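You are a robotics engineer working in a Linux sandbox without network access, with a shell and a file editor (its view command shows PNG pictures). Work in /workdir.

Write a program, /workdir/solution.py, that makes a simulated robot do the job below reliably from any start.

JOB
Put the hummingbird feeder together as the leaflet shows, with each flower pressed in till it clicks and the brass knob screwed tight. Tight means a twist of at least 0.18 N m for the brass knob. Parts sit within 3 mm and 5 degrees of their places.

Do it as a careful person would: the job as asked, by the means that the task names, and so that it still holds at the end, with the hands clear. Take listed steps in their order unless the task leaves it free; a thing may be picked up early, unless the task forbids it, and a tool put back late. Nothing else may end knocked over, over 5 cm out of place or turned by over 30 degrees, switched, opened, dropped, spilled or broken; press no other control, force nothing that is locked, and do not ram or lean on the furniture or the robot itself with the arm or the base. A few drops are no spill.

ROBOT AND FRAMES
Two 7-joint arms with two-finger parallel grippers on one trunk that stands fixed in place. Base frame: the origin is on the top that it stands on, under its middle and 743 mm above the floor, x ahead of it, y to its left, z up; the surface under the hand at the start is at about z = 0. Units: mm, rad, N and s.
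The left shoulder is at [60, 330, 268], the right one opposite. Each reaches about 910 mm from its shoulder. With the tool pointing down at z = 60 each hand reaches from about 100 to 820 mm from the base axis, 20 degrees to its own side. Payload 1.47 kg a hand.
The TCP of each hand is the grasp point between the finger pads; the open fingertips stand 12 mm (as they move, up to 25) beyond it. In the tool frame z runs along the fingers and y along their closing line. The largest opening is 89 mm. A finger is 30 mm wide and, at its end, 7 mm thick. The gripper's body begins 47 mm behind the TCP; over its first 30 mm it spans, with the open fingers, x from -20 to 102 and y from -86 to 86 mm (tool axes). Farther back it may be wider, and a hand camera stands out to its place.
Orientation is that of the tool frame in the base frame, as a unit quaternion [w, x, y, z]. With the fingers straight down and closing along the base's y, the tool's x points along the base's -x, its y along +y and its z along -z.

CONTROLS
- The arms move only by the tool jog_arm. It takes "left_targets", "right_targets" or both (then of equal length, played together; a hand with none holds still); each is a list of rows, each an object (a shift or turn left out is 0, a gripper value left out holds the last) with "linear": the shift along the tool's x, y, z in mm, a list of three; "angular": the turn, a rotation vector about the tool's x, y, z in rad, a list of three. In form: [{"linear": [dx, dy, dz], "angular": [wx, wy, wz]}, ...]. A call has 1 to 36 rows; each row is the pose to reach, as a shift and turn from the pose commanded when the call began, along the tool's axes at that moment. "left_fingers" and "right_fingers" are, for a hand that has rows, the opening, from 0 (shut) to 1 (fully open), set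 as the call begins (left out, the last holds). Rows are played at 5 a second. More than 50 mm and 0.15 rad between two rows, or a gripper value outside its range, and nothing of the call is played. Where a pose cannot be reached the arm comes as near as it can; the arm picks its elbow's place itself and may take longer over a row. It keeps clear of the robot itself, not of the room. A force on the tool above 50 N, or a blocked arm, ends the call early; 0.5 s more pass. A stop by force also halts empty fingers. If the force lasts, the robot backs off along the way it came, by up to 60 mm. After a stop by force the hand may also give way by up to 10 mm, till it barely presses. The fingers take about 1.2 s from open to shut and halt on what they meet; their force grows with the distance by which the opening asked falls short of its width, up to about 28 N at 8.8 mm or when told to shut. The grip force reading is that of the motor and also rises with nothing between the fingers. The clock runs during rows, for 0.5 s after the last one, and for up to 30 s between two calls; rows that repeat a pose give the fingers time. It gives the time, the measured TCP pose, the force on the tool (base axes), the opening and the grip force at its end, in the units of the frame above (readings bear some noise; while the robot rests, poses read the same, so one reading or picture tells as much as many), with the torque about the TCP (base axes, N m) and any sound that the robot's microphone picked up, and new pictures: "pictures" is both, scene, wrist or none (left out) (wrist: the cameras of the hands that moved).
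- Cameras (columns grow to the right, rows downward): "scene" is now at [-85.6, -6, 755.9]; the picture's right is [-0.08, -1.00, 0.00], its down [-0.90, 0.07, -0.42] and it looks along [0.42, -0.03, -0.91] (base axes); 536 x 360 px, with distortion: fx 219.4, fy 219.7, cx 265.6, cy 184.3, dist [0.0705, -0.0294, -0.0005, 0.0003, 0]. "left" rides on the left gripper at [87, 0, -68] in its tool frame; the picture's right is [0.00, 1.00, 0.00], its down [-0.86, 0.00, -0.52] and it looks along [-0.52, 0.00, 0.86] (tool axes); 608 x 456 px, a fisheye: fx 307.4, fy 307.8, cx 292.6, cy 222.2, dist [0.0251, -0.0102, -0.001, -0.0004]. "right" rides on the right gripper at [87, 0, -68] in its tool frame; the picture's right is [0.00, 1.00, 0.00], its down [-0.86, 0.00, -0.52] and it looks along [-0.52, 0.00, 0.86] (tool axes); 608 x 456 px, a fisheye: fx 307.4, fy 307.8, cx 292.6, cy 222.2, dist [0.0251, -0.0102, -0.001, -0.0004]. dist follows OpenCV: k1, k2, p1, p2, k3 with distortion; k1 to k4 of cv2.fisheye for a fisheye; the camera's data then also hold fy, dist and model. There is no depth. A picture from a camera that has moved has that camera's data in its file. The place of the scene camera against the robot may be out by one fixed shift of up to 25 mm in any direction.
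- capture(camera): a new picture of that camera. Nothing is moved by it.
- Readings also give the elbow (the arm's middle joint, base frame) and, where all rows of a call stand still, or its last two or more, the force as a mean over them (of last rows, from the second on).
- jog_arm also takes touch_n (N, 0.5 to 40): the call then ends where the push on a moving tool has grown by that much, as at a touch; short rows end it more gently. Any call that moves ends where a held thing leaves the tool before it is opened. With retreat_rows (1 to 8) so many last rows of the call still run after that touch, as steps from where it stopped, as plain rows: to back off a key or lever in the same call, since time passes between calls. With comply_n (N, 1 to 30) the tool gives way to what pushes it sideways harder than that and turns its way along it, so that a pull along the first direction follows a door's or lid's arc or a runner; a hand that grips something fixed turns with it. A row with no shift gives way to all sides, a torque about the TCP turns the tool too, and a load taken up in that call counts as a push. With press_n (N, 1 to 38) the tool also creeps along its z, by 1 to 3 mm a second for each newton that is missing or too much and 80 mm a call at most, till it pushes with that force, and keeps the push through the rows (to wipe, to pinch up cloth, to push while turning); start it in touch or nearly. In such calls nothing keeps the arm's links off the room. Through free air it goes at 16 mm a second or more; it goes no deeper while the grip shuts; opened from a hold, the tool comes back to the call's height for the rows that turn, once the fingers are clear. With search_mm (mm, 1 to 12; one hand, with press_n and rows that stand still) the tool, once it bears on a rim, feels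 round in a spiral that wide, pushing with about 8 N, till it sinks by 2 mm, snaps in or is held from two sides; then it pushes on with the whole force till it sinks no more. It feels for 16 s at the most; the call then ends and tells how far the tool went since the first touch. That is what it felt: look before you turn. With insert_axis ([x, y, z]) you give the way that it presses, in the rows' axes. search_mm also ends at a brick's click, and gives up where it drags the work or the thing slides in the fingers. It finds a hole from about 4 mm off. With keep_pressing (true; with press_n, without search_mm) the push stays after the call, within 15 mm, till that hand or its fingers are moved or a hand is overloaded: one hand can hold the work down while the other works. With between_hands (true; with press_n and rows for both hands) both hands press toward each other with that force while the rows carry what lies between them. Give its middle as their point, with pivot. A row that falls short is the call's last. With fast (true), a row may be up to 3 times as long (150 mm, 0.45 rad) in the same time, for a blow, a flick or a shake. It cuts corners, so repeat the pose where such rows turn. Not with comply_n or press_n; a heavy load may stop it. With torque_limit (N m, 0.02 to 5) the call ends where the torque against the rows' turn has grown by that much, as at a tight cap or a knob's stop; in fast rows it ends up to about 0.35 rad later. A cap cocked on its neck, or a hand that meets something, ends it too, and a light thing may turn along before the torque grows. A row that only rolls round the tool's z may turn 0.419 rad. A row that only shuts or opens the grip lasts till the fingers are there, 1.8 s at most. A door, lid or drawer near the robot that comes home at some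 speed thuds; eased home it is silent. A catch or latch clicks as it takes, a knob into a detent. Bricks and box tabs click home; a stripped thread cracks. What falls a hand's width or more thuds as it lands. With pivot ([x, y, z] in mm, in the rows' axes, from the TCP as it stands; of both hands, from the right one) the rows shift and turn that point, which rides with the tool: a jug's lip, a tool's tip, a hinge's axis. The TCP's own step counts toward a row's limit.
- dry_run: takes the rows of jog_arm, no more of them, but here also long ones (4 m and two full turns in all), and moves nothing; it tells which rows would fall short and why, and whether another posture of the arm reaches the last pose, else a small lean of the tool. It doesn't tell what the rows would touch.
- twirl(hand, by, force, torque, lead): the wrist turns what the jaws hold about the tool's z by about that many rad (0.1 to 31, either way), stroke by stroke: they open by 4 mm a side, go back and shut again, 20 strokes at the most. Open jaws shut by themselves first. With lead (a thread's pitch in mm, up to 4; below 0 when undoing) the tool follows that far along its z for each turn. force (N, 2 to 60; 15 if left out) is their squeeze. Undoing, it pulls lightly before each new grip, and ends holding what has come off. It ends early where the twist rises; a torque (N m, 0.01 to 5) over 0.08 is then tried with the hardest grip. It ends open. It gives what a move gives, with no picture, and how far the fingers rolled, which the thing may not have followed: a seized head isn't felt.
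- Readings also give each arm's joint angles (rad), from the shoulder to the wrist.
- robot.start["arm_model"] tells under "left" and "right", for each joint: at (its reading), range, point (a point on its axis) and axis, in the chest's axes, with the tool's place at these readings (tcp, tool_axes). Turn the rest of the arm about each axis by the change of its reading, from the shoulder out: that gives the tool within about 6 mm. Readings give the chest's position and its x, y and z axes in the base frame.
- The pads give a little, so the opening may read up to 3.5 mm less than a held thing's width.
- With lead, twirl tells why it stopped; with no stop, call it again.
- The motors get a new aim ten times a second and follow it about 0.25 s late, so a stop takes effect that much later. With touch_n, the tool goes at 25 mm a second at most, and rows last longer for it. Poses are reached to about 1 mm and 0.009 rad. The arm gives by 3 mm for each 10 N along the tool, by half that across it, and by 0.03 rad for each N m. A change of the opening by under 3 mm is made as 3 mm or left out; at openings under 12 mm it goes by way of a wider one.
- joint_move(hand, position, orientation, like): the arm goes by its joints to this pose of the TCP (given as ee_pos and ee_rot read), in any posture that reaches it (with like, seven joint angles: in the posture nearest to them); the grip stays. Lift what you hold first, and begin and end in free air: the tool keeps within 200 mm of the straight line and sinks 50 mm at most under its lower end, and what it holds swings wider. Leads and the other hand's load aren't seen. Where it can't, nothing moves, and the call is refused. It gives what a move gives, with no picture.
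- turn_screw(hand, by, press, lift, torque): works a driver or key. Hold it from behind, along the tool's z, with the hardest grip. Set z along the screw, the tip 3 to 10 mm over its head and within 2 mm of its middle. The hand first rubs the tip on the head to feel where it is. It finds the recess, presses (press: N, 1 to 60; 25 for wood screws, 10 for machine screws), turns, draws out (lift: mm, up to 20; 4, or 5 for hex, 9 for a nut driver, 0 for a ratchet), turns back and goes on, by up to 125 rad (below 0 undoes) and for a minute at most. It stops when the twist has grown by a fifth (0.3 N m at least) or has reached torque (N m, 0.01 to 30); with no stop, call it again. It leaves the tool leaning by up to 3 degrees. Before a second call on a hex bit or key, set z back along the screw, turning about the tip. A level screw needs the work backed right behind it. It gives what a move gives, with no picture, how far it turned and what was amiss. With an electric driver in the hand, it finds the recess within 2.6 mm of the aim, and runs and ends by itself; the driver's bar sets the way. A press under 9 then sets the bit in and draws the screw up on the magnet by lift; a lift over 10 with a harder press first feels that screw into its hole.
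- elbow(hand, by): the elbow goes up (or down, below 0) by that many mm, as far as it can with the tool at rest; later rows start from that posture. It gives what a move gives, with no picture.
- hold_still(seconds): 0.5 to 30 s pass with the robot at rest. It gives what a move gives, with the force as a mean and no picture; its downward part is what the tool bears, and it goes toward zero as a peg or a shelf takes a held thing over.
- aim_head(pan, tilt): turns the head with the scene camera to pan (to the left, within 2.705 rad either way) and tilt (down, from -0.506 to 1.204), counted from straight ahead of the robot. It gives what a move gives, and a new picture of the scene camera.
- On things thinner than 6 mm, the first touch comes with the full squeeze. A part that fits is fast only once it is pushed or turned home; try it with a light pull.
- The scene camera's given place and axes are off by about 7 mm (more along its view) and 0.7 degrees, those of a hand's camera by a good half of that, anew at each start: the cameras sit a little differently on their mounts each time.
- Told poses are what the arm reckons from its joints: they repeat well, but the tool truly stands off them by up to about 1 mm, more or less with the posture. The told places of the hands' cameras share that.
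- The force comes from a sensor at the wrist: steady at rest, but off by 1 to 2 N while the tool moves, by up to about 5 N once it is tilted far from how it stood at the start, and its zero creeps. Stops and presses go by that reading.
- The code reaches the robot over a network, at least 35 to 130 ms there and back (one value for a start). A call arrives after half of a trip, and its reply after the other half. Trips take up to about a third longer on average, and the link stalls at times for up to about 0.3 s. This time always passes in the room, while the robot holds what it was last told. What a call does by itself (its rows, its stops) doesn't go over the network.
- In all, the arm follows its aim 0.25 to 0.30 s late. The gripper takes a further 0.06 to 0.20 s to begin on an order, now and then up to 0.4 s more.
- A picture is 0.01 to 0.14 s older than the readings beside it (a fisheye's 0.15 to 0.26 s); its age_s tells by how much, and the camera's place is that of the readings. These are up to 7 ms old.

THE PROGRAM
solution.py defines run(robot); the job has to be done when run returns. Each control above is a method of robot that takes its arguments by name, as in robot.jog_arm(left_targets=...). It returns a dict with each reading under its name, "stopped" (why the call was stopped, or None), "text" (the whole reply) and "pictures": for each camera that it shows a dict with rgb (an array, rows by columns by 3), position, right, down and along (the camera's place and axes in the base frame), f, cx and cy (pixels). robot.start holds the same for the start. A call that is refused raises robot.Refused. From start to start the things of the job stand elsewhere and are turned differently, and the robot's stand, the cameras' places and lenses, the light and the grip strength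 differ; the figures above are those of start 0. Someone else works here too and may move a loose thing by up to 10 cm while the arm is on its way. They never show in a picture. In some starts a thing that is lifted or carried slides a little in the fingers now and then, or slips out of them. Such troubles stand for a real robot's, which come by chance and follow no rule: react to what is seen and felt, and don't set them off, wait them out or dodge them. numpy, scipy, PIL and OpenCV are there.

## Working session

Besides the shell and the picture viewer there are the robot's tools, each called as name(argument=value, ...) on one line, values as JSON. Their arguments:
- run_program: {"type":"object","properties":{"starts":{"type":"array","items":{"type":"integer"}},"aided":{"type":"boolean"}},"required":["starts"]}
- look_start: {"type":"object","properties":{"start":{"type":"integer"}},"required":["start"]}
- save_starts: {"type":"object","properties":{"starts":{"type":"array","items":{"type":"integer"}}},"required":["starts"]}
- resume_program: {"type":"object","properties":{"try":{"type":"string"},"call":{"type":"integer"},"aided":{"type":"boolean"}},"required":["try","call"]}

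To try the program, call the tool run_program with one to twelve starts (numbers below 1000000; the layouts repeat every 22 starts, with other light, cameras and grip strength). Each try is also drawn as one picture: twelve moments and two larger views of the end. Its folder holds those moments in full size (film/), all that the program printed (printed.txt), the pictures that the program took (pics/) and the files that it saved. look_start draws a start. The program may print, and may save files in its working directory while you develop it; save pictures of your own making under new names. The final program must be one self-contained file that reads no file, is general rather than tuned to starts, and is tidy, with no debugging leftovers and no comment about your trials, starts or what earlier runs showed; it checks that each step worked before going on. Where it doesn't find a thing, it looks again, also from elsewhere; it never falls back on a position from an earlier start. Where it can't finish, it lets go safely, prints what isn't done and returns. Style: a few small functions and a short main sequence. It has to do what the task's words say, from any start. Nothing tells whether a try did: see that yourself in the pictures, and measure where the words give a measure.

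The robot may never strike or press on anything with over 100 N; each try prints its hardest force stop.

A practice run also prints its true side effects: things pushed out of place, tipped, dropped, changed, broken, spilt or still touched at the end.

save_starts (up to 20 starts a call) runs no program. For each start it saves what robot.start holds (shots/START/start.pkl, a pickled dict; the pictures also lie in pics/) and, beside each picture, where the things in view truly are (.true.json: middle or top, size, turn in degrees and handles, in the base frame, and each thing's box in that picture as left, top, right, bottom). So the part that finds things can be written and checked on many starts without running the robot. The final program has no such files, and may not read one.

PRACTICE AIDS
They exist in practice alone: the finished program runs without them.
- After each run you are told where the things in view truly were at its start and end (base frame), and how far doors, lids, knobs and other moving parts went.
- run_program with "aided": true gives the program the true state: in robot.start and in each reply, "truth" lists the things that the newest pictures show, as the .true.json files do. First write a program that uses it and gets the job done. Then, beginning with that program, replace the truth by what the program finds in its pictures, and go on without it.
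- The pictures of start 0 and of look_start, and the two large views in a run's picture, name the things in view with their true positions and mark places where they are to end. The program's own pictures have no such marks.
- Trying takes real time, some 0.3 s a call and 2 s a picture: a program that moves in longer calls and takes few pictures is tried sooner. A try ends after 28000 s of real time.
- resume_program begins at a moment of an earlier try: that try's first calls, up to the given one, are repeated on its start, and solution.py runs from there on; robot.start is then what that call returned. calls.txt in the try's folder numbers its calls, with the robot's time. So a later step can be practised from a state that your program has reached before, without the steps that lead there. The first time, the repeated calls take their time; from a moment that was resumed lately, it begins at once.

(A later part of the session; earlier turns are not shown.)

```bash
cd /workdir; ls; ls src dev; wc -l src/*; cat src/a_shapes.py
```

```text
dev
pics
runs
shots
solution.py
src
start0
v
dev:
ba.pkl
base0.py
base1.py
calib.py
cam.py
data.py
env.py
gather.py
meas.py
s_flower.py
s_rest.py
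shape.py
sheet.py
t_close.py
t_col.py
t_held.py
t_plan.py
t_survey.py
truth.py

src:
a_shapes.py
b2_fit.py
b3_find.py
b_view.py
c_arm.py
d_bench.py
e_plan.py
  238 src/a_shapes.py
   76 src/b2_fit.py
   86 src/b3_find.py
  109 src/b_view.py
  178 src/c_arm.py
  118 src/d_bench.py
  153 src/e_plan.py
  958 total
"""Puts the hummingbird feeder together: moat, basin, cover, six flowers, brass knob.

Units are mm, rad and N, in the base frame.
A tool pose is (x, y, z, yaw, lean): yaw points to the camera's side of the hand, and lean
swings the fingers toward that side. The fingers always close along a level line.
A thing's pose is (x, y, z, heading, tilt, spin): the point on its axis where it is gripped,
the way and the angle that its top is tipped, and its turn about its own axis.
"""
from dataclasses import dataclass
from functools import cached_property
from itertools import chain, islice, product

import cv2
import numpy as np
from scipy import ndimage
from scipy.spatial.transform import Rotation
from scipy.stats import qmc

PI = np.pi
UP = np.array([0.0, 0.0, 1.0])


class Trouble(Exception):
    """A step did not go as it should and has to be tried anew."""


# ---------------------------------------------------------------- geometry

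def wrap(angle):
    return (angle + PI) % (2 * PI) - PI


def length(v):
    return np.linalg.norm(v, axis=-1)


def unit(v):
    return v / (length(v)[..., None] + 1e-9)


def level(angle):
    """Level unit vectors at these bearings."""
    return np.stack([np.cos(angle), np.sin(angle), np.zeros_like(angle)], -1)


def turns(count, period=2 * PI):
    return np.arange(count) * period / count


def apart(a, b):
    """Distance on the table's plane."""
    return length(np.asarray(a)[..., :2] - np.asarray(b)[..., :2])


def raised(pose, by):
    pose = np.array(pose, float)
    pose[..., 2] += by
    return pose


def tool_axes(pose):
    yaw, lean = np.asarray(pose)[..., 3], np.asarray(pose)[..., 4, None]
    return np.stack([level(yaw) * np.cos(lean) + UP * np.sin(lean), level(yaw - PI / 2),
                     level(yaw) * np.sin(lean) - UP * np.cos(lean)], -1)


def backed(pose, by):
    """The tool pose drawn back along its fingers."""
    pose = np.array(pose, float)
    pose[..., :3] -= by * tool_axes(pose)[..., 2]
    return pose


def tool_at(point, offset, yaw, lean):
    """The tool pose that brings `offset` (tool axes) to `point`."""
    pose = np.array([0, 0, 0, yaw, lean], float)
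    pose[:3] = point - tool_axes(pose) @ offset
    return pose


def thing_axes(pose):
    return Rotation.from_euler("ZYZ", pose[..., 3:]).as_matrix()


# A solid is a function that gives the distance of points from it, below zero inside.

def outside(*excess):
    return np.sqrt(sum(np.maximum(e, 0) ** 2 for e in excess)) + np.minimum(np.max(excess, 0), 0)


def box(centre, half, axes=np.eye(3)):
    return lambda points: outside(*np.moveaxis(abs((points - centre) @ axes) - half, -1, 0))


def post(centre, radius, bottom, top):
    return lambda points: outside(apart(points, centre) - radius,
                                  np.maximum(points[..., 2] - top, bottom - points[..., 2]))


def balls(centres, radii):
    return lambda points: (length(points[..., None, :] - centres) - radii).min(-1)


# ---------------------------------------------------------------- the things of the job

ROD_TOP = 168
PORT_RADIUS = 50
COVER_PLATE = 129


def petals(radius, angle):
    return radius * (1 - (radius > 12) * 0.16 * (1 - abs(np.cos(2.5 * angle))))


def oblong(radius, angle):
    return radius / np.maximum(abs(np.cos(angle)), abs(np.sin(angle)) / 1.6)


@dataclass(eq=False)
class Kind:
    """A shape, given as a (radius, height) profile that is swept round the axis."""
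    name: str
    colour: str
    profile: list
    bulk: list              # (radius, top) of upright cylinders that enclose it
    grip: float = 0         # height at which the fingers take it
    width: float = 0        # its width there
    bite: float = 0         # how far below that the fingertips go
    seat: float = 0         # height of its underside in the finished feeder
    rests: tuple = (0,)     # tilts, in degrees, at which it can lie
    period: float = 0       # spin after which it looks the same again; 0 if it is round
    outline: object = None  # radius as a function of the angle, if it is not round
    rings: tuple = ()       # further circles (x, y, height, radius) that show as edges

    @cached_property
    def mesh(self):
        """Surface points by profile point and angle, counted from the grip point."""
        radius, height = np.array(self.profile, float).T
        angle = turns(60)
        radius = self.outline(radius[:, None], angle) if self.outline else radius[:, None]
        return radius[..., None] * level(angle) + (height - self.grip)[:, None, None] * UP

    @cached_property
    def section(self):
        """The solid part of the profile, in cells of half a millimetre."""
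        cells = np.zeros((400, 400), np.uint8)
        half = np.array(self.profile) * 2
        for side in (1, -1):
            cv2.fillPoly(cells, [np.int32(half * (side, 1) + (200, 10))], 1)
        return cv2.erode(cells, np.ones((5, 5))) > 0

    def contains(self, points):
        radius = length(points[..., :2])
        if self.outline:
            angle = np.arctan2(points[..., 1], points[..., 0])
            radius = radius ** 2 / (self.outline(radius, angle) + 1e-9)
        row = np.clip(2 * (points[..., 2] + self.grip) + 10.5, 0, 399).astype(int)
        return self.section[row, np.clip(2 * radius + 200.5, 0, 399).astype(int)]

    def rest_height(self, tilt):
        """Height of the grip point over what it lies on."""
        radius, height = np.array(self.profile, float).T
        return (radius * abs(np.sin(tilt)) - (height - self.grip) * np.cos(tilt)).max()


FOOT = Kind("foot", "stone",
            [(0, 0), (73, 0), (75, 12), (71.5, 26), (58, 40), (34, 52), (10.5, 55), (10.5, 58),
             (3.6, 58), (3.6, ROD_TOP), (0, ROD_TOP)], [(77, 40), (55, 58), (5, ROD_TOP)])
HOLDER = Kind("flower holder", "wood", [(0, 0), (55, 0), (55, 18), (0, 18)], [(88, 18)],
              period=PI, outline=oblong)
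MOAT = Kind("ant moat", "copper",
            [(4, 0), (27, 0), (28, 19), (24.3, 19), (24.3, 3), (11, 3), (11, 34), (4, 34), (4, 1)],
            [(29, 20), (11, 34)], grip=30, width=20.5, bite=7, seat=58)
BASIN = Kind("basin", "green",
             [(4, 0), (68, 0), (71, 34), (67, 34), (67, 6), (10.2, 6), (10.2, 34), (4, 34), (4, 1)],
             [(72, 34)], grip=25, width=20.2, bite=11, seat=92)
COVER = Kind("cover", "red",
             [(4, 0), (74.7, 0), (74.7, 9), (15, 9), (15, 34), (4, 34), (4, 1)],
             [(94, 9), (15, 34)], grip=24, width=29.6, bite=9, seat=120, period=PI / 3,
             rings=((0, 0, 7.5, 94), (0, 0, 7.5, 89.8),
                    *((*PORT_RADIUS * level(a)[:2], 9, 4.8) for a in turns(6))))
FLOWER = Kind("flower", "yellow",
              [(0, 0), (3.6, 0), (4.5, 2), (4.5, 9), (9.5, 9), (15, 17), (15, 24.2), (0, 24.2)],
              [(15, 25)], grip=21, width=28.7, bite=8.5, seat=120.5, rests=(0, 58, 180),
              period=2 * PI / 5, outline=petals, rings=((0, 0, 24.2, 4.3),))
KNOB = Kind("brass knob", "yellow",
            [(0, 0), (13.6, 0), (15.1, 14), (8, 14), (8, 20.5), (5, 23.2), (0, 25)],
            [(15, 25)], grip=9, width=29.2, bite=5.5, seat=154)
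KINDS = (FOOT, HOLDER, COVER, BASIN, MOAT, FLOWER, KNOB)


@dataclass(eq=False)
class Thing:
    kind: Kind
    pose: np.ndarray

    @property
    def upright(self):
        return abs(self.pose[4]) < 0.2

    @property
    def floor(self):
        """Height of its lowest point."""
        return self.pose[2] - self.kind.rest_height(self.pose[4])

    @property
    def solids(self):
        if self.kind is HOLDER:
            return [box(self.pose[:3], (55, 88, 18), thing_axes(self.pose))]
        bulk = self.kind.bulk
        if not self.upright:
            surface = self.kind.mesh @ thing_axes(self.pose).T
            bulk = [(length(surface[..., :2]).max(), np.ptp(surface[..., 2]))]
        return [post(self.pose, radius, self.floor, self.floor + top) for radius, top in bulk]


@dataclass
class Leaflet:
    """A tent of card; `foot` is the middle of its printed side's lower edge."""
    foot: np.ndarray
    facing: float

    @property
    def axes(self):
        """Toward the reader, to the reader's right, up."""
        return np.stack([level(self.facing), level(self.facing + PI / 2), UP], -1)

    @property
    def corners(self):
        local = [(x, y, z) for x, z in ((0, 0), (-135, 265), (-195, 0)) for y in (-213, 213)]
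        return self.foot + np.array(local) @ self.axes.T

    def solid(self, points):
        x, y, z = np.moveaxis((points - self.foot) @ self.axes, -1, 0)
        section = np.max([0.891 * x + 0.454 * z, -0.975 * (x + 195) + 0.22 * z, z - 267], 0)
        return outside(section, abs(y) - 212) - 4
```

```bash
cd /workdir; cat src/b_view.py src/b2_fit.py src/b3_find.py
```

```text
# ---------------------------------------------------------------- pictures

OPEN = 88.8
# Middle and spread of log(red / green) and log(green / blue), counted from the table's own.
TINTS = {"yellow": ((0.15, 1.15), (0.27, 0.72)), "copper": ((0.82, 0.72), (0.45, 0.36)),
         "red": ((1.1, 0), (0.62, 0.28)), "green": ((-0.27, -0.02), (0.14, 0.13)),
         "wood": ((0.17, 0.24), (0.11, 0.1)), "table": ((0, 0), (0.16, 0.2)),
         "stone": ((-0.06, -0.14), (0.14, 0.1))}


def fingertip(opening):
    """How far the fingertips stand beyond the TCP."""
    return np.interp(opening, (0, 18, 31, 44, 58, 71, OPEN), (24.4, 25.3, 25, 23.8, 21.6, 18.5, 12.3))


def blur(image, sigma):
    return cv2.GaussianBlur(np.float32(image), (0, 0), sigma)


class View:
    """A picture of a hand's camera; `mount` is how far that camera sits off its told place."""

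    def __init__(self, picture, tool, opening, mount):
        self.picture, self.tool, self.opening, self.mount = picture, tool, opening, mount
        self.rgb = np.float32(picture["rgb"])
        self.axes = np.column_stack([picture[way] for way in ("right", "down", "along")])

    @property
    def eye(self):
        return self.picture["position"] + tool_axes(self.tool) @ self.mount

    def from_tool(self, points):
        return self.tool[:3] + points @ tool_axes(self.tool).T

    def project(self, points):
        lens, local = self.picture, (points - self.eye) @ self.axes
        aside = np.hypot(local[..., :1], local[..., 1:2]) + 1e-9
        angle = np.minimum(np.arctan2(aside, local[..., 2:]), 1.4)
        scale = angle * np.polyval([*lens["dist"][::-1], 1], angle ** 2) / aside
        return local[..., :2] * scale * (lens["f"], lens["fy"]) + (lens["cx"], lens["cy"])

    def sample(self, image, points):
        """The image's values where a two-dimensional array of points shows."""
        return cv2.remap(image, np.float32(self.project(points)), None, cv2.INTER_LINEAR)

    def shadow(self, points):
        """The pixels that a convex body with these corners hides."""
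        mask = np.zeros(self.rgb.shape[:2], np.uint8)
        pixels = np.int32(self.project(points.reshape(-1, 3)).round())
        return cv2.dilate(cv2.fillConvexPoly(mask, cv2.convexHull(pixels), 1), np.ones((7, 7))) > 0

    @cached_property
    def free(self):
        """One where the picture shows the room, zero where the hand or the lens's rim is."""
        row, column = np.indices(self.rgb.shape[:2])
        free = np.hypot(column - self.picture["cx"], row - self.picture["cy"]) < 330
        y, tip = self.opening / 2, fingertip(self.opening)
        finger = [(y, tip), (y + 8, tip), (y, tip - 55), (y + 15, tip - 55)]
        knuckle = [(y + 6, tip - 36), (y + 22, tip - 36), (y + 52, -62), (y, -62)]
        palm = [(0, -46), (70, -46), (0, -80), (70, -80)]
        for side, body in product((1, -1), (finger, knuckle, palm)):
            corners = np.array([(x, side * y, z) for x in (-15, 16) for y, z in body])
            free &= ~self.shadow(self.from_tool(corners))
        return np.float32(free)

    @cached_property
    def edges(self):
        """For each pixel, how clear an edge it is on, as a vector at twice the edge's angle."""
        light = self.rgb * (1 + (self.rgb / 255) ** 5)
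        slope_y, slope_x = np.gradient(blur(light, 0.7), axis=(0, 1))
        slope = (slope_y - 1j * slope_x) / (blur(light, 3) + 20)
        field = ((2.5 * slope - 1.5 * slope.mean(-1, keepdims=True)) ** 2).sum(-1)
        strength = np.sqrt(abs(field)) + 1e-9
        field /= strength * (blur(cv2.dilate(strength, np.ones((5, 5))), 1) + 0.1)
        return np.float32(np.dstack([field.real, field.imag, np.ones(field.shape)]))

    @cached_property
    def tint(self):
        tint = -np.diff(np.log(blur(self.rgb, 0.8) + 6))
        dull = (self.free > 0) & (abs(tint - (0.06, 0.1)) < (0.2, 0.3)).all(-1)
        return tint - np.median(tint[dull], 0)

    def colour(self, name):
        """How much each pixel is of that colour; stone is speckled, and sun bleaches pale things."""
        middle, spread = np.float32(TINTS[name])
        amount = np.clip(1.5 - length((self.tint - middle) / spread) ** 2, 0, 1)
        if name == "stone":
            speckle = blur(length(self.edges[..., :2]), 4) - length(blur(self.edges[..., :2], 4))
            amount *= np.clip(6 * speckle - 0.9, 0, 1)
        if name in ("yellow", "wood"):
            red, green = self.rgb[..., 0], self.rgb[..., 1]
            bleached = np.minimum((green - 215) / 15, (green + 14 - red) / 8)
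            amount = np.maximum(amount, np.minimum(bleached, 0.7))
        return amount

    def hide(self, corners):
        self.free[self.shadow(np.linspace(corners[:, None], corners, 6))] = 0

    def match(self, field, pieces):
        """How well each set of short lines (set, line, end, xyz) lies on edges, and its weight."""
        ends = self.project(pieces)
        middle = np.float32(ends.mean(2))
        way = (ends[:, :, 1] - ends[:, :, 0]) @ (1, 1j) + 1e-6
        weight = np.sqrt(abs(way))
        seen = cv2.remap(field, middle, None, cv2.INTER_LINEAR)
        agreement = (seen[..., :2] @ (1, -1j) * (way / abs(way)) ** 2).real
        return np.array([(weight * agreement).sum(1), (weight * seen[..., 2]).sum(1)])


# ---------------------------------------------------------------- fitting shapes to pictures

SCATTER = np.vstack([np.zeros(6), 2 * qmc.Halton(6, scramble=False).random(240)[1:] - 1])
ROUNDS = ((1, 2.5), (0.45, 1.5), (0.2, 0.8), (0.08, 0.3))
FINGER_EDGES = ([(-13, 44.4, 11.3), (13, 44.4, 11.3)], [(-14.5, 44.4, 10), (-14.5, 44.4, -22)],
                [(14.3, 46.5, 11.7), (14.3, 51.5, 11.7)], [(14.3, 52, 10), (14.3, 53.3, -25)])


def pieces_of(points):
    return np.stack([points[:-1], points[1:]], 1)


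def find_mount(views):
    """Where the camera truly sits on the hand, from the outline of the open fingers."""
    half = np.vstack([pieces_of(np.linspace(*ends, 12)) for ends in FINGER_EDGES])
    fingers, view = np.vstack([half, half * (1, -1, 1)]), views[0]
    edges, shift = np.mean([v.edges for v in views], 0), np.zeros(3)
    for reach, sigma in ((12, 6), (6, 3), (3, 2), (1.5, 1), (0.7, 0.5), (0.3, 0.3)):
        tries = shift + reach * SCATTER[:, :3]
        total, weight = view.match(blur(edges, sigma), view.from_tool(fingers - tries[:, None, None]))
        shift = tries[np.argmax(total / weight)]
    return view.mount + shift


def outline(kind, eye):
    """The rims and contours that show from `eye`, as short lines in the shape's own axes."""
    here, beside = kind.mesh, np.roll(kind.mesh, -1, 1)
    normal = unit(np.cross(beside[1:] - here[:-1], here[1:] - beside[:-1]))
    facing = ((eye - (here[1:] + beside[:-1]) / 2) * normal).sum(-1) > 0
    rim = (facing[1:] != facing[:-1]) | facing[1:] & ((normal[1:] * normal[:-1]).sum(-1) < 0.4)
    contours = np.stack([here[:-1], here[1:]], 2)[facing != np.roll(facing, 1, 1)]
    circle = level(np.linspace(0, 2 * PI, 41))
    pieces = np.vstack([np.stack([here[1:-1], beside[1:-1]], 2)[rim],
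                        *(pieces_of(np.linspace(a, b, 2 + int(length(b - a) / 2))) for a, b in contours),
                        *(pieces_of((x, y, z - kind.grip) + r * circle) for x, y, z, r in kind.rings)])
    middle = pieces.mean(1, keepdims=True)
    sight = middle + unit(eye - middle) * np.geomspace(2, 120, 24)[:, None]
    return pieces[~kind.contains(sight).any(1)]


def likeness(kind, poses, views, fields):
    """How well the views show that shape at each of these poses, which lie close together."""
    axes, sums = thing_axes(poses), 0
    for view, field in zip(views, fields):
        pieces = outline(kind, (view.eye - poses[0, :3]) @ axes[0])
        placed = poses[:, None, :3] + pieces.reshape(-1, 3) @ axes.transpose(0, 2, 1)
        total, weight = view.match(field, placed.reshape(len(poses), -1, 2, 3))
        if kind is FLOWER and unit(view.eye - poses[0, :3]) @ axes[0, :, 2] > 0.2:
            red_eye = view.sample(view.tint, poses[None, :, :3] + 3.2 * axes[..., 2])[0, :, 0]
            total += weight * np.clip(red_eye - 0.36, -0.12, 0.08)
        sums = sums + np.array([total, weight])
    return sums[0] / (sums[1] + 15)


def fit(guesses, views, reach):
    """The best fit within `reach` (for each number of a pose) of the guesses, and its likeness."""
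    for share, sigma in ROUNDS:
        fields = [blur(view.edges * view.free[..., None], sigma) for view in views]
        results = []
        for guess in guesses:
            tries = guess.pose + share * np.array(reach) * SCATTER[:, (0, 1, 4, 3, 5, 2)]
            scores = likeness(guess.kind, tries, views, fields)
            results.append((Thing(guess.kind, tries[scores.argmax()]), scores.max()))
        results.sort(key=lambda result: -result[1])
        guesses = [thing for thing, _ in results[:2 + len(results) // 4]]
    return results[0]


def ways_to_lie(kind, place, floor=0.0):
    """Guesses for a thing that rests about there."""
    spins = turns(round(kind.period / 0.28), kind.period) if kind.period else [0]
    return [Thing(kind, np.array([*place[:2], floor + kind.rest_height(tilt), heading, tilt, spin]))
            for tilt in np.radians(kind.rests)
            for heading, spin in (product(turns(12), [PI / 5]) if 0 < tilt < PI else product([0], spins))]


# ---------------------------------------------------------------- finding things on the table

CELL = 4
GRID = np.mgrid[-40:960:CELL, -860:861:CELL, 0:1].reshape(3, 250, -1).transpose(1, 2, 0)
# The red pictures on the leaflet: middle (to the right, up the sheet), half width, half height.
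LEAFLET_REDS = ((150, 69, 37, 37), (50, 98, 37, 21), (-52, 33, 50, 25), (-152, 77, 31, 16),
                (148, 222, 33, 17), (-52, 202, 21, 18))


def blend(views, points, measure):
    """What the views together show at these points; the near ones count most."""
    sums = 0
    for view in views:
        seen = view.sample(np.dstack([measure(view) * view.free, view.free]), points)
        sums = sums + seen * (400 / length(points - view.eye))[..., None] ** 4
    return sums[..., 0] / (sums[..., 1] + 0.03)


def disc_mean(image, inner, outer):
    reach = int(outer / CELL)
    radius = CELL * np.hypot(*np.mgrid[-reach:reach + 1, -reach:reach + 1])
    disc = np.float32((radius >= inner) & (radius <= outer))
    return cv2.filter2D(image, -1, disc / disc.sum())


def patches(views, colour, radius, height, ground="table"):
    """Places of round patches of one colour on another, the clearest first."""
    points = GRID + height * UP
    own = blend(views, points, lambda view: view.colour(colour))
    around = disc_mean(blend(views, points, lambda view: view.colour(ground)), radius, radius + 45)
    clear = disc_mean(own, 0, radius) - disc_mean(own, 1.3 * radius, 1.3 * radius + 12)
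    clear *= np.clip(3 * around - 0.3, 0, 1)
    peaks = (clear > 0.12) & (clear == ndimage.maximum_filter(clear, int(3 * radius / CELL)))
    return points[peaks][np.argsort(-clear[peaks])]


def best_views(views, place):
    ring = (place + 25 * level(turns(8)))[None]
    return sorted(views, key=lambda v: length(v.eye - place) * (3 - 2 * v.sample(v.free, ring).mean()))[:3]


def find_leaflet(views):
    right, up = np.mgrid[-200:201:12, 10:250:12].reshape(2, -1)
    red = np.any([np.hypot((right - a) / w, (up - b) / h) < 1 for a, b, w, h in LEAFLET_REDS], 0)
    sheet = np.column_stack([-0.454 * up, right, 0.891 * up])
    tries = [Leaflet(disc * (1, 1, 0) + 31 * level(facing) - 150 * level(facing + PI / 2), facing)
             for disc in patches(views, "red", 37, 61)[:8] for facing in turns(48)]
    for reach in (25, 10, 4, 0) if tries else ():
        points = np.array([leaflet.foot + sheet @ leaflet.axes.T for leaflet in tries])
        seen = blend(views, points, lambda view: np.clip(3 * view.tint[..., 0] - 0.2, 0, 1))
        scores = seen[:, red].mean(1) - 2 * seen[:, ~red].mean(1)
        best = tries[scores.argmax()]
        tries = [Leaflet(best.foot + (x, y, 0), best.facing + turn / 200)
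                 for x, y, turn in reach * SCATTER[:, :3]]
    return best if tries and scores.max() > 0.3 else None


def brassy(place, views):
    """Whether the yellow there is the knob's, which is redder than a flower's."""
    ring = (place + 10 * level(turns(12)))[None]
    red, yellow = (np.median(blend(views, ring, lambda view: view.tint[..., i])) for i in (0, 1))
    return red > 0.205 * max(yellow, 0.6)


def recognise(kind, place, views, floor=0.0, reach=8):
    """The thing of that kind that rests about there, and its likeness."""
    turn = 0.2 if kind.period else 0
    return fit(ways_to_lie(kind, place, floor), views, (reach, reach, 0, turn, 0, turn))


def find(views, colour, count, known):
    """Up to `count` things of one colour that stand on the table, apart from the known ones."""
    kind, found = next(kind for kind in KINDS if kind.colour == colour), []
    radius, top = kind.bulk[0]
    for place in patches(views, colour, min(radius, 80), min(top, 30) * 0.75):
        if len(found) < count and all(apart(place, thing.pose) > 0.6 * thing.kind.bulk[0][0] + 14
                                      for thing in known + found):
            near = best_views(views, place)
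            if colour == "yellow":
                kind = KNOB if brassy(place, near) else FLOWER
            thing, score = recognise(kind, place, near, reach=6 + radius / 10)
            if score > 0.17:
                found.append(thing)
    return found
```

```bash
cd /workdir; cat src/c_arm.py src/d_bench.py src/e_plan.py
```

```text
# ---------------------------------------------------------------- the arms

WRIST_REACH = (112, 628)
MAST = [box((0, 0, 90), (72, 28, 20)), post((0, 0), 48, 0, 80), post((-10, 0), 38, 0, 800)]


def hand_balls(opening):
    """Balls (x, y, z, radius) in tool axes that fill the fingers, the hand and its camera."""
    y, tip = opening / 2, fingertip(opening)
    half = [(x, y + r, tip - back, r) for x in (-11.5, -4, 4, 11.5)
            for back, r in ((3.5, 3.5), (13, 4), (23, 4.5), (34, 5))]
    half += [(0, y + 8, tip - 28, 8), (0, y + 12, tip - 48, 14), (0, y + 27, -62, 16),
             (0, 28, -70, 24), (0, 20, -115, 38)]
    middle = [(0, 0, -70, 24), (90, 0, -72, 24), (60, 0, -105, 14), (-42, 0, -105, 22),
              (0, 0, -165, 45), (0, 0, -215, 45), (0, 0, -255, 48)]
    return np.vstack([half, np.array(half) * (1, -1, 1, 1), middle])


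def steps_between(poses, step, turn):
    """How many rows a stretch takes, given evenly spaced poses along it."""
    change = np.diff(poses, axis=0) * (len(poses) - 1)
    return int(np.ceil(max(length(change[:, :3]).max() / step, length(change[:, 3:]).max() / turn)))


def line(start, goal, step):
    goal = np.array(goal, float)
    goal[3] = start[3] + wrap(goal[3] - start[3])
    return list(np.linspace(start, goal, max(steps_between([start, goal], step, 0.13), 1) + 1)[1:])


class Arm:
    """One arm with its hand. Polar poses are (radius, bearing, z, yaw from the bearing, lean)."""

    def __init__(self, robot, name, side):
        self.robot, self.name, self.side = robot, name, side
        self.shoulder = np.array([60.0, 330 * side, 268])
        self.reading = robot.start
        self.mount = None
        self.grip = None

    @property
    def pose(self):
        turn = Rotation.from_quat(np.roll(self.reading[self.name + "_ee_rot"], -1))
        yaw, pitch, _ = turn.as_euler("ZYX")
        return np.array([*self.reading[self.name + "_ee_pos"], yaw, -pitch])

    @property
    def opening(self):
        return self.reading[self.name + "_width"]

    @property
    def solids(self):
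        pose = self.pose
        hand = np.array([(0, 0, -30), (60, 0, -80), (0, 0, -110), (0, 0, -180), (0, 0, -240)])
        centres = np.vstack([pose[:3] + hand @ tool_axes(pose).T, self.forearm(pose[None])[1][0]])
        return [balls(centres, 75), post(self.shoulder, 70, 0, 330), post(self.shoulder, 125, 200, 620)]

    def to_polar(self, pose):
        x, y = np.moveaxis(pose[..., :2] - self.shoulder[:2], -1, 0)
        bearing = np.arctan2(y, x)
        return np.stack([np.hypot(x, y), bearing, pose[..., 2], wrap(pose[..., 3] - bearing),
                         pose[..., 4]], -1)

    def from_polar(self, polar):
        pose = np.array(polar, float)
        pose[..., 3] += pose[..., 1]
        pose[..., :2] = (self.shoulder + pose[..., :1] * level(pose[..., 1]))[..., :2]
        return pose

    def wound_polar(self):
        """The present polar pose, with the yaw counted the way the wrist is really wound."""
        polar, wrist = self.to_polar(self.pose), self.side * self.reading[self.name + "_joint angles"][6]
        polar[3] = wrist + wrap(polar[3] - wrist)
        return polar

    def forearm(self, poses):
        """How far each pose is within reach, and points along the forearm."""
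        along = tool_axes(poses)[..., 2]
        flange = poses[:, :3] - 247 * along
        inward = (self.shoulder - flange) * (1, 1, 0)
        wrist = flange + 76 * unit(inward - along * (inward * along).sum(-1, keepdims=True))
        span, way = length(wrist - self.shoulder)[:, None], unit(wrist - self.shoulder)
        ahead = np.clip((span ** 2 + 298 ** 2 - 351 ** 2) / (2 * span), -298, 298)
        across = unit(np.cross(np.cross(inward, UP), way))
        elbow = self.shoulder + ahead * way - np.sqrt(298 ** 2 - ahead ** 2) * across
        spare = np.minimum(span - WRIST_REACH[0], WRIST_REACH[1] - span)[:, 0]
        return spare, np.linspace(wrist, elbow, 6, axis=1)

    def gaps(self, poses, shape, solids):
        """For each solid, the table and the arm's reach: the room that is left at each pose."""
        spare, forearm = self.forearm(poses)
        hand = poses[:, None, :3] + shape[:, :3] @ tool_axes(poses).transpose(0, 2, 1)
        points, radii = np.hstack([hand, forearm]), np.append(shape[:, 3], 6 * [58])
        gaps = [np.where(spare < 0, spare - 20, 8 + spare / 2),
                (points[..., 2] - radii)[:, radii > 20].min(1),
                (post(self.shoulder, 62, 0, 330)(hand) - shape[:, 3]).min(1)]
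        for solid in solids:
            if solid(poses[:, :3]).min() < 150 or solid(points[:, -12:]).min() < 100:
                gaps.append((solid(points) - radii).min(1))
        return np.array(gaps)

    def route(self, goal, shape, solids):
        """Rows that go up, swing round the shoulder and come down, clear of the solids."""
        start, goal, options = self.wound_polar(), self.to_polar(goal), []
        heights = sorted({max(start[2], goal[2], height) for height in (0, 170, 250, 310, 360)})
        for height, ring in product(heights, ((0, 900), (210, 560), (300, 380))):
            vias = [np.array([np.clip(p[0], *ring), p[1], height, *p[3:]]) for p in (start, goal)]
            rows = [self.from_polar(start)]
            for a, b in zip([start, *vias], [*vias, goal]):
                count = steps_between(self.from_polar(np.linspace(a, b, 9)), 46, 0.14)
                rows.extend(self.from_polar(np.linspace(a, b, count + 1)[1:]))
            rows = np.array([*rows, rows[-1]])
            fine = np.linspace(rows[:-1], rows[1:], 2, endpoint=False, axis=1).reshape(-1, 5)
            gap = self.gaps(fine, shape, solids).min(0)
            wanted = np.min([gap[end] + 0.15 * length(fine[:, :3] - fine[end, :3]) - 1
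                             for end in (0, -1)], 0)
            lack = max((np.minimum(wanted, 25) - gap).max(), 0)
            options.append((len(rows) + 2 * lack + 20 * max(-gap.min(), 0), list(rows[1:])))
            if lack == 0:
                break
        return min(options, key=lambda option: option[0])[1]

    def rows(self, poses):
        back = Rotation.from_quat(np.roll(self.reading[self.name + "_ee_rot"], -1)).inv()
        return {self.name + "_targets": [
            {"linear": back.apply(pose[:3] - self.reading[self.name + "_ee_pos"]).tolist(),
             "angular": (back * Rotation.from_matrix(tool_axes(pose))).as_rotvec().tolist()}
            for pose in poses]}

    def reaches(self, *poses):
        """Whether the robot says that it can go through these poses, coming from above."""
        first = self.to_polar(poses[0])
        above = np.array([380, first[1], 280, first[3], 0])
        way = np.vstack([np.linspace(self.wound_polar(), above, 9)[1:], np.linspace(above, first, 4)[1:]])
        reply = self.robot.dry_run(**self.rows([*self.from_polar(way), *poses[1:]]))
        return "fall short" not in reply["text"]

    def play(self, poses, opening=None, **options):
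        """Go through the poses. Only a move with options may stop early; tells whether it did."""
        fingers = {} if opening is None else {self.name + "_fingers": min(opening / OPEN, 1)}
        for first in range(0, len(poses), 36):
            self.reading = self.robot.jog_arm(**self.rows(poses[first:first + 36]), **fingers, **options)
            if self.grip and self.opening < self.grip.kind.width - 5:
                kind, self.grip = self.grip.kind, None
                raise Trouble(f"the {kind.name} slipped out of the fingers")
            if self.reading["stopped"]:
                if not options:
                    raise Trouble(self.reading["stopped"])
                return True
        return False

    def move(self, goal, opening=None):
        self.play(line(self.pose, goal, 35) + [goal], opening)

    def feel(self, goal, step, force=3):
        """Go straight toward the goal, `step` a row; tells whether something was touched."""
        return self.play(line(self.pose, goal, step), touch_n=force)

    def press(self, force, **options):
        """Push straight down; tells whether something clicked."""
        if abs(self.pose[4]) > 0.05:
            options["insert_axis"] = (-UP @ tool_axes(self.pose)).tolist()
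        self.play([self.pose] * (2 if "search_mm" in options else 6), press_n=force, **options)
        return self.clicked

    @property
    def clicked(self):
        return any(row.startswith("heard") and ("snap" in row or "click" in row)
                   for row in self.reading["text"].splitlines())

    def fingers(self, opening):
        self.play([self.pose], opening)

    def look(self):
        picture = self.robot.capture(camera=self.name)["pictures"][self.name]
        return View(picture, self.pose, self.opening, np.zeros(3) if self.mount is None else self.mount)


# ---------------------------------------------------------------- what is known of the table

STEPS = (MOAT, BASIN, COVER, *6 * [FLOWER], KNOB)
# Polar poses of the left arm from which the table is looked over; the right arm's are mirrored.
LOOKOUTS = ((560, -0.45, 310, 0, 0.6), (310, -0.7, 305, 0, 0.5), (230, -1.0, 305, 0, 0.3),
            (230, 0.35, 305, 0.9, 0.45), (330, 0.8, 305, 0, 0.5), (380, 0.15, 305, 0, 0.5))
TRAVEL_HEIGHT = 305


class Bench:
    def __init__(self, robot):
        self.arms = [Arm(robot, "left", 1), Arm(robot, "right", -1)]
        self.leaflet = None
        self.loose = []
        self.feeder = []
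        self.to_do = list(STEPS)
        self.surveys = 0
        self.stale = True

    def other(self, arm):
        return self.arms[arm is self.arms[0]]

    def walls(self, points):
        """Beyond the shoulders and the outermost things, a wall may stand."""
        across = [thing.pose[1] for thing in self.loose + self.feeder] + [-395, 395]
        return 130 + np.minimum(points[..., 1] - min(across), max(across) - points[..., 1])

    def solids(self, but=()):
        things = [thing for thing in self.loose + self.feeder if thing not in but]
        leaflet = [self.leaflet.solid] if self.leaflet else []
        return [*MAST, self.walls, *leaflet, *(solid for thing in things for solid in thing.solids)]

    def travel(self, arm, goal, opening=None):
        shape = arm.grip.shape if arm.grip else hand_balls(opening or arm.opening)
        arm.play(arm.route(goal, shape, self.solids() + self.other(arm).solids) + [goal], opening)
        if length(arm.pose[:3] - goal[:3]) > 8:
            raise Trouble(f"the {arm.name} hand did not get where it was sent")

    def park(self, arm, places):
        """Take the arm to its own side, well away from these places."""
        def crowding(poses):
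            return np.maximum(430 - np.min([apart(poses, place) for place in places], 0), 0)

        polars = product((380, 300, 220), arm.side * np.arange(0.15, 1.6, 0.2), [TRAVEL_HEIGHT], [0], [0.3])
        poses = arm.from_polar(list(polars))
        poses = poses[arm.gaps(poses, hand_balls(arm.opening), [self.walls]).min(0) > 0]
        best = poses[np.argmin(crowding(poses) + 0.2 * length(poses[:, :3] - arm.pose[:3]))]
        if length(best[:3] - arm.pose[:3]) > 10:
            self.travel(arm, best)

    def look_round(self, arm):
        """Pictures of the arm's half of the table; from other poses each time."""
        self.park(self.other(arm), [(200, 0)])
        change = (0, 0.12, 0, -0.5, -0.1) * np.sin(2 * self.surveys * np.ones(5))
        poses = arm.from_polar((LOOKOUTS + change) * (1, arm.side, 1, arm.side, 1))
        views = []
        for pose in poses[arm.gaps(poses, hand_balls(OPEN), [self.walls]).min(0) > 0]:
            self.travel(arm, pose, OPEN)
            views.append(arm.look())
        if arm.mount is None:
            arm.mount = find_mount(views)
            for view in views:
                view.mount = arm.mount
        return views

    def survey(self):
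        """Look the whole table over and find everything anew."""
        for arm in self.arms:
            if arm.pose[2] < TRAVEL_HEIGHT - 10 and not self.surveys:
                arm.move(raised(arm.pose, TRAVEL_HEIGHT - arm.pose[2]))
        views = [view for arm in self.arms for view in self.look_round(arm)]
        self.surveys += 1
        self.leaflet = find_leaflet(views) or self.leaflet
        if not self.leaflet:
            raise Trouble("the leaflet was not found")
        for view in views:
            view.hide(self.leaflet.corners)
        self.find_feeder(views)
        self.loose = []
        for colour in ("red", "green", "copper", "yellow", "wood"):
            count = sum(kind.colour == colour for kind in (HOLDER, *self.to_do))
            if count:
                self.loose += find(views, colour, count, self.feeder + self.loose)
        self.stale = len(self.loose) <= len(self.to_do) and self.surveys < 2

    @property
    def top(self):
        """The uppermost part on the rod."""
        return self.feeder[:4][-1]

    def feeder_is_at(self, top):
        shift = top.pose[:2] - self.top.pose[:2]
        for thing in self.feeder:
            thing.pose[:2] += shift
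        self.top.pose[3:] = top.pose[3:]

    def find_feeder(self, views):
        if len(self.feeder) < 3:
            found = find(views, "stone", 1, [])
        else:
            kind = self.top.kind
            fits = [recognise(kind, place, best_views(views, place), kind.seat)
                    for place in patches(views, kind.colour, 75, kind.seat + 10)[:1]]
            found = [thing for thing, score in fits if score > 0.17]
        if not found:
            raise Trouble("the feeder's foot was not found")
        self.feeder = self.feeder or found
        self.feeder_is_at(found[0])

    def seats(self, kind):
        """Where the grip point of the next thing of that kind may end."""
        places = self.top.pose[None, :3] * (1, 1, 0) + (kind.seat + kind.grip) * UP
        if kind is FLOWER:
            ports = places + PORT_RADIUS * level(self.top.pose[3] + self.top.pose[5] + turns(6))
            places = [port for port in ports if all(apart(port, f.pose) > 25 for f in self.feeder[4:])]
        return np.array(places)


# ---------------------------------------------------------------- choosing how to hold a thing

PLAY = 12               # how much wider than a thing the fingers open
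LOOK_BACK = 70          # how far short of a grip the hand stops to look
YAWS = np.linspace(-2.5, 2.5, 21)
NEVER = 1000


@dataclass(eq=False)
class Grip:
    arm: Arm
    kind: Kind
    pose: np.ndarray        # the tool's pose as it takes the thing
    offset: np.ndarray      # the thing's grip point in tool axes
    righted: float          # the tool's lean at which the thing stands upright
    cost: float = 0

    @property
    def shape(self):
        """Balls in tool axes that fill the hand and what it holds."""
        radius = self.kind.bulk[0][0]
        centres = np.vstack([(radius - 13) * level(turns(16)), 0 * UP]) + (13 - self.kind.grip) * UP
        centres = centres @ tool_axes([0, 0, 0, 0, self.righted]) + self.offset
        return np.vstack([np.column_stack([centres, np.full(17, 15)]), hand_balls(self.kind.width)])


def effort(arm, poses, shape, solids, slant):
    """How tight and awkward each pose is, come to from above or (slant) along the fingers."""
    ways = [backed(poses, by) if slant else raised(poses, by) for by in (0, 25, 50, 75)]
    gaps = arm.gaps(np.vstack(ways), shape, solids).reshape(-1, 4, len(poses)).min(1)
    yaw, lean = abs(arm.to_polar(poses)[:, 3:]).T
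    blocked = (gaps.min(0) < 0) | (yaw > 2.75)
    return (np.clip(16 - gaps, 0, 16) ** 2).sum(0) / 8 + yaw ** 2 * (1 + 4 * lean) + NEVER * blocked


def hold_point(thing, lean, righted):
    """Where in the hand the grip point goes, so that the fingertips' lower corners stay clear."""
    kind = thing.kind
    stances = [(lean, min(thing.pose[2] - thing.floor - 1, kind.bite + 3))]
    stances += [(righted, kind.bite)] if abs(righted) < 1.2 else []
    x = -np.clip(25 * np.sin(stances[-1][0]), -8, 8)
    bite = min((room - 15 * abs(np.sin(a)) - x * np.sin(a)) / np.cos(a) for a, room in stances)
    return np.array([x, 0, fingertip(kind.width) - bite]), bite


def grips(bench, thing, solids):
    """The ways to take the thing, the easiest first."""
    heading, tilt = thing.pose[3:5]
    for arm in bench.arms:
        yaws = arm.to_polar(thing.pose)[1] + YAWS
        if thing.upright:
            ways = [(yaw, lean, lean) for yaw in yaws for lean in (0, 0.25, 0.5, 0.75, -0.25, -0.45)]
        elif tilt > 3:
            ways = [(yaw, lean, lean + PI) for yaw in yaws for lean in (-0.25, 0.01)]
        else:
            ways = [(heading + PI * (side < 0), lean, lean + side * tilt) for side in (1, -1)
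                    for lean in (-0.45, -0.25, 0, 0.25, 0.5, 0.75, min(tilt, 1.05))]
        found = []
        for yaw, lean, righted in ways:
            offset, bite = hold_point(thing, lean, righted)
            found.append(Grip(arm, thing.kind, tool_at(thing.pose[:3], offset, yaw, lean), offset,
                              righted, 8 * abs(lean) + 2 * max(5 - bite, 0)))
        poses = np.array([grip.pose for grip in found])
        for grip, cost in zip(found, effort(arm, poses, hand_balls(thing.kind.width + PLAY), solids, True)):
            grip.cost += cost
            if cost < NEVER:
                yield grip


def fittings(bench, grip, but):
    """(cost, tool pose) for the ways to put a thing that is held like this into the feeder."""
    arm, kind = grip.arm, grip.kind
    if abs(grip.righted) > (0.05 if kind in (MOAT, KNOB) else 0.8):
        return []
    poses = np.array([tool_at(seat, grip.offset, arm.to_polar(np.append(seat, (0, 0)))[1] + yaw, grip.righted)
                      for seat in bench.seats(kind) for yaw in YAWS])
    solids = bench.solids(but + ([] if kind is FLOWER else bench.feeder[:4]))
    costs = effort(arm, poses, hand_balls(kind.width + 8), solids, False) + 25 * abs(grip.righted)
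    costs += (abs(apart(poses, arm.shoulder) - 400) / 100) ** 2
    return [(costs[i], poses[i]) for i in np.argsort(costs)[:6] if costs[i] < NEVER]


def direct_plans(bench, thing, but):
    """(cost, grip, goal) for taking the thing straight to its seat, the best first."""
    plans, known = [], {}
    for grip in sorted(grips(bench, thing, bench.solids(but)), key=lambda grip: grip.cost):
        key = (grip.arm, grip.righted)
        if key not in known:
            known[key] = fittings(bench, grip, but)
        plans += [(grip.cost + cost, grip, goal) for cost, goal in known[key]]
        if len(plans) > 60:
            break
    return sorted(plans, key=lambda plan: plan[0])


def free_spots(bench, thing):
    """Places between the shoulders where the thing could be laid down, the roomiest first."""
    spots = np.mgrid[170:561:15, -290:291:15, 10:11].reshape(3, -1).T.astype(float)
    room = np.min([solid(spots) for solid in bench.solids([thing])], 0) - thing.kind.bulk[0][0]
    room = np.minimum(room, apart(spots, bench.top.pose) - 110)
    merit = np.minimum(room, 70) - 0.05 * apart(spots, (350, bench.top.pose[1] / 3))
    while (room > 15).any():
        spot = spots[np.argmax(np.where(room > 15, merit, -NEVER))]
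        room[apart(spots, spot) < 70] = 0
        yield spot * (1, 1, 0)


def relay_plans(bench, thing):
    """(grip, goal, thing as it will lie) for laying it down where, or so that, it is easier to take."""
    kind, solids, tilt = thing.kind, bench.solids([thing]), thing.pose[4]
    holds = sorted(grips(bench, thing, solids), key=lambda grip: grip.cost)
    holds = [grip for arm in bench.arms for grip in [g for g in holds if g.arm is arm][:4]]
    for spot in islice(free_spots(bench, thing), 8):
        plans = []
        for grip in holds:
            lean = 1.08 if tilt > 3 else grip.pose[4]
            point = spot + kind.rest_height(grip.righted - lean) * UP
            yaws = grip.arm.to_polar(np.append(spot, (0, 0)))[1] + YAWS[::2]
            goals = np.array([tool_at(point, grip.offset, yaw, lean) for yaw in yaws])
            costs = grip.cost + effort(grip.arm, goals, hand_balls(kind.width + PLAY), solids, False)
            plans += [(cost, grip, goal) for cost, goal in zip(costs, goals) if cost < NEVER]
        useful = {}
        for _, grip, goal in sorted(plans, key=lambda plan: plan[0]):
            heading = 0 if thing.upright else goal[3] + PI * (grip.righted < goal[4])
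            rest = np.radians(kind.rests[1]) if tilt > 3 else tilt
            laid = Thing(kind, np.array([*spot[:2], kind.rest_height(rest), heading, rest, 0]))
            if heading not in useful:
                useful[heading] = tilt > 3 or bool(direct_plans(bench, laid, [thing]))
            if useful[heading]:
                yield grip, goal, laid


def plan_for(bench, thing):
    """The best plan that the arm can follow: a grip, a goal, and how the thing will lie if the goal
    is on the table."""
    checked = {}

    def possible(arm, pose, before):
        key = (arm, *pose)
        if key not in checked:
            checked[key] = len(checked) < 40 and arm.reaches(before, pose)
        return checked[key]

    direct = direct_plans(bench, thing, [thing])
    easy = [(grip, goal, None) for cost, grip, goal in direct if cost < 90]
    hard = [(grip, goal, None) for cost, grip, goal in direct if cost >= 90]
    for grip, goal, laid in chain(easy, relay_plans(bench, thing), hard):
        if (possible(grip.arm, grip.pose, backed(grip.pose, LOOK_BACK))
                and possible(grip.arm, goal, raised(goal, 60))):
            return grip, goal, laid
    raise Trouble(f"no way to take the {thing.kind.name} was found")
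```

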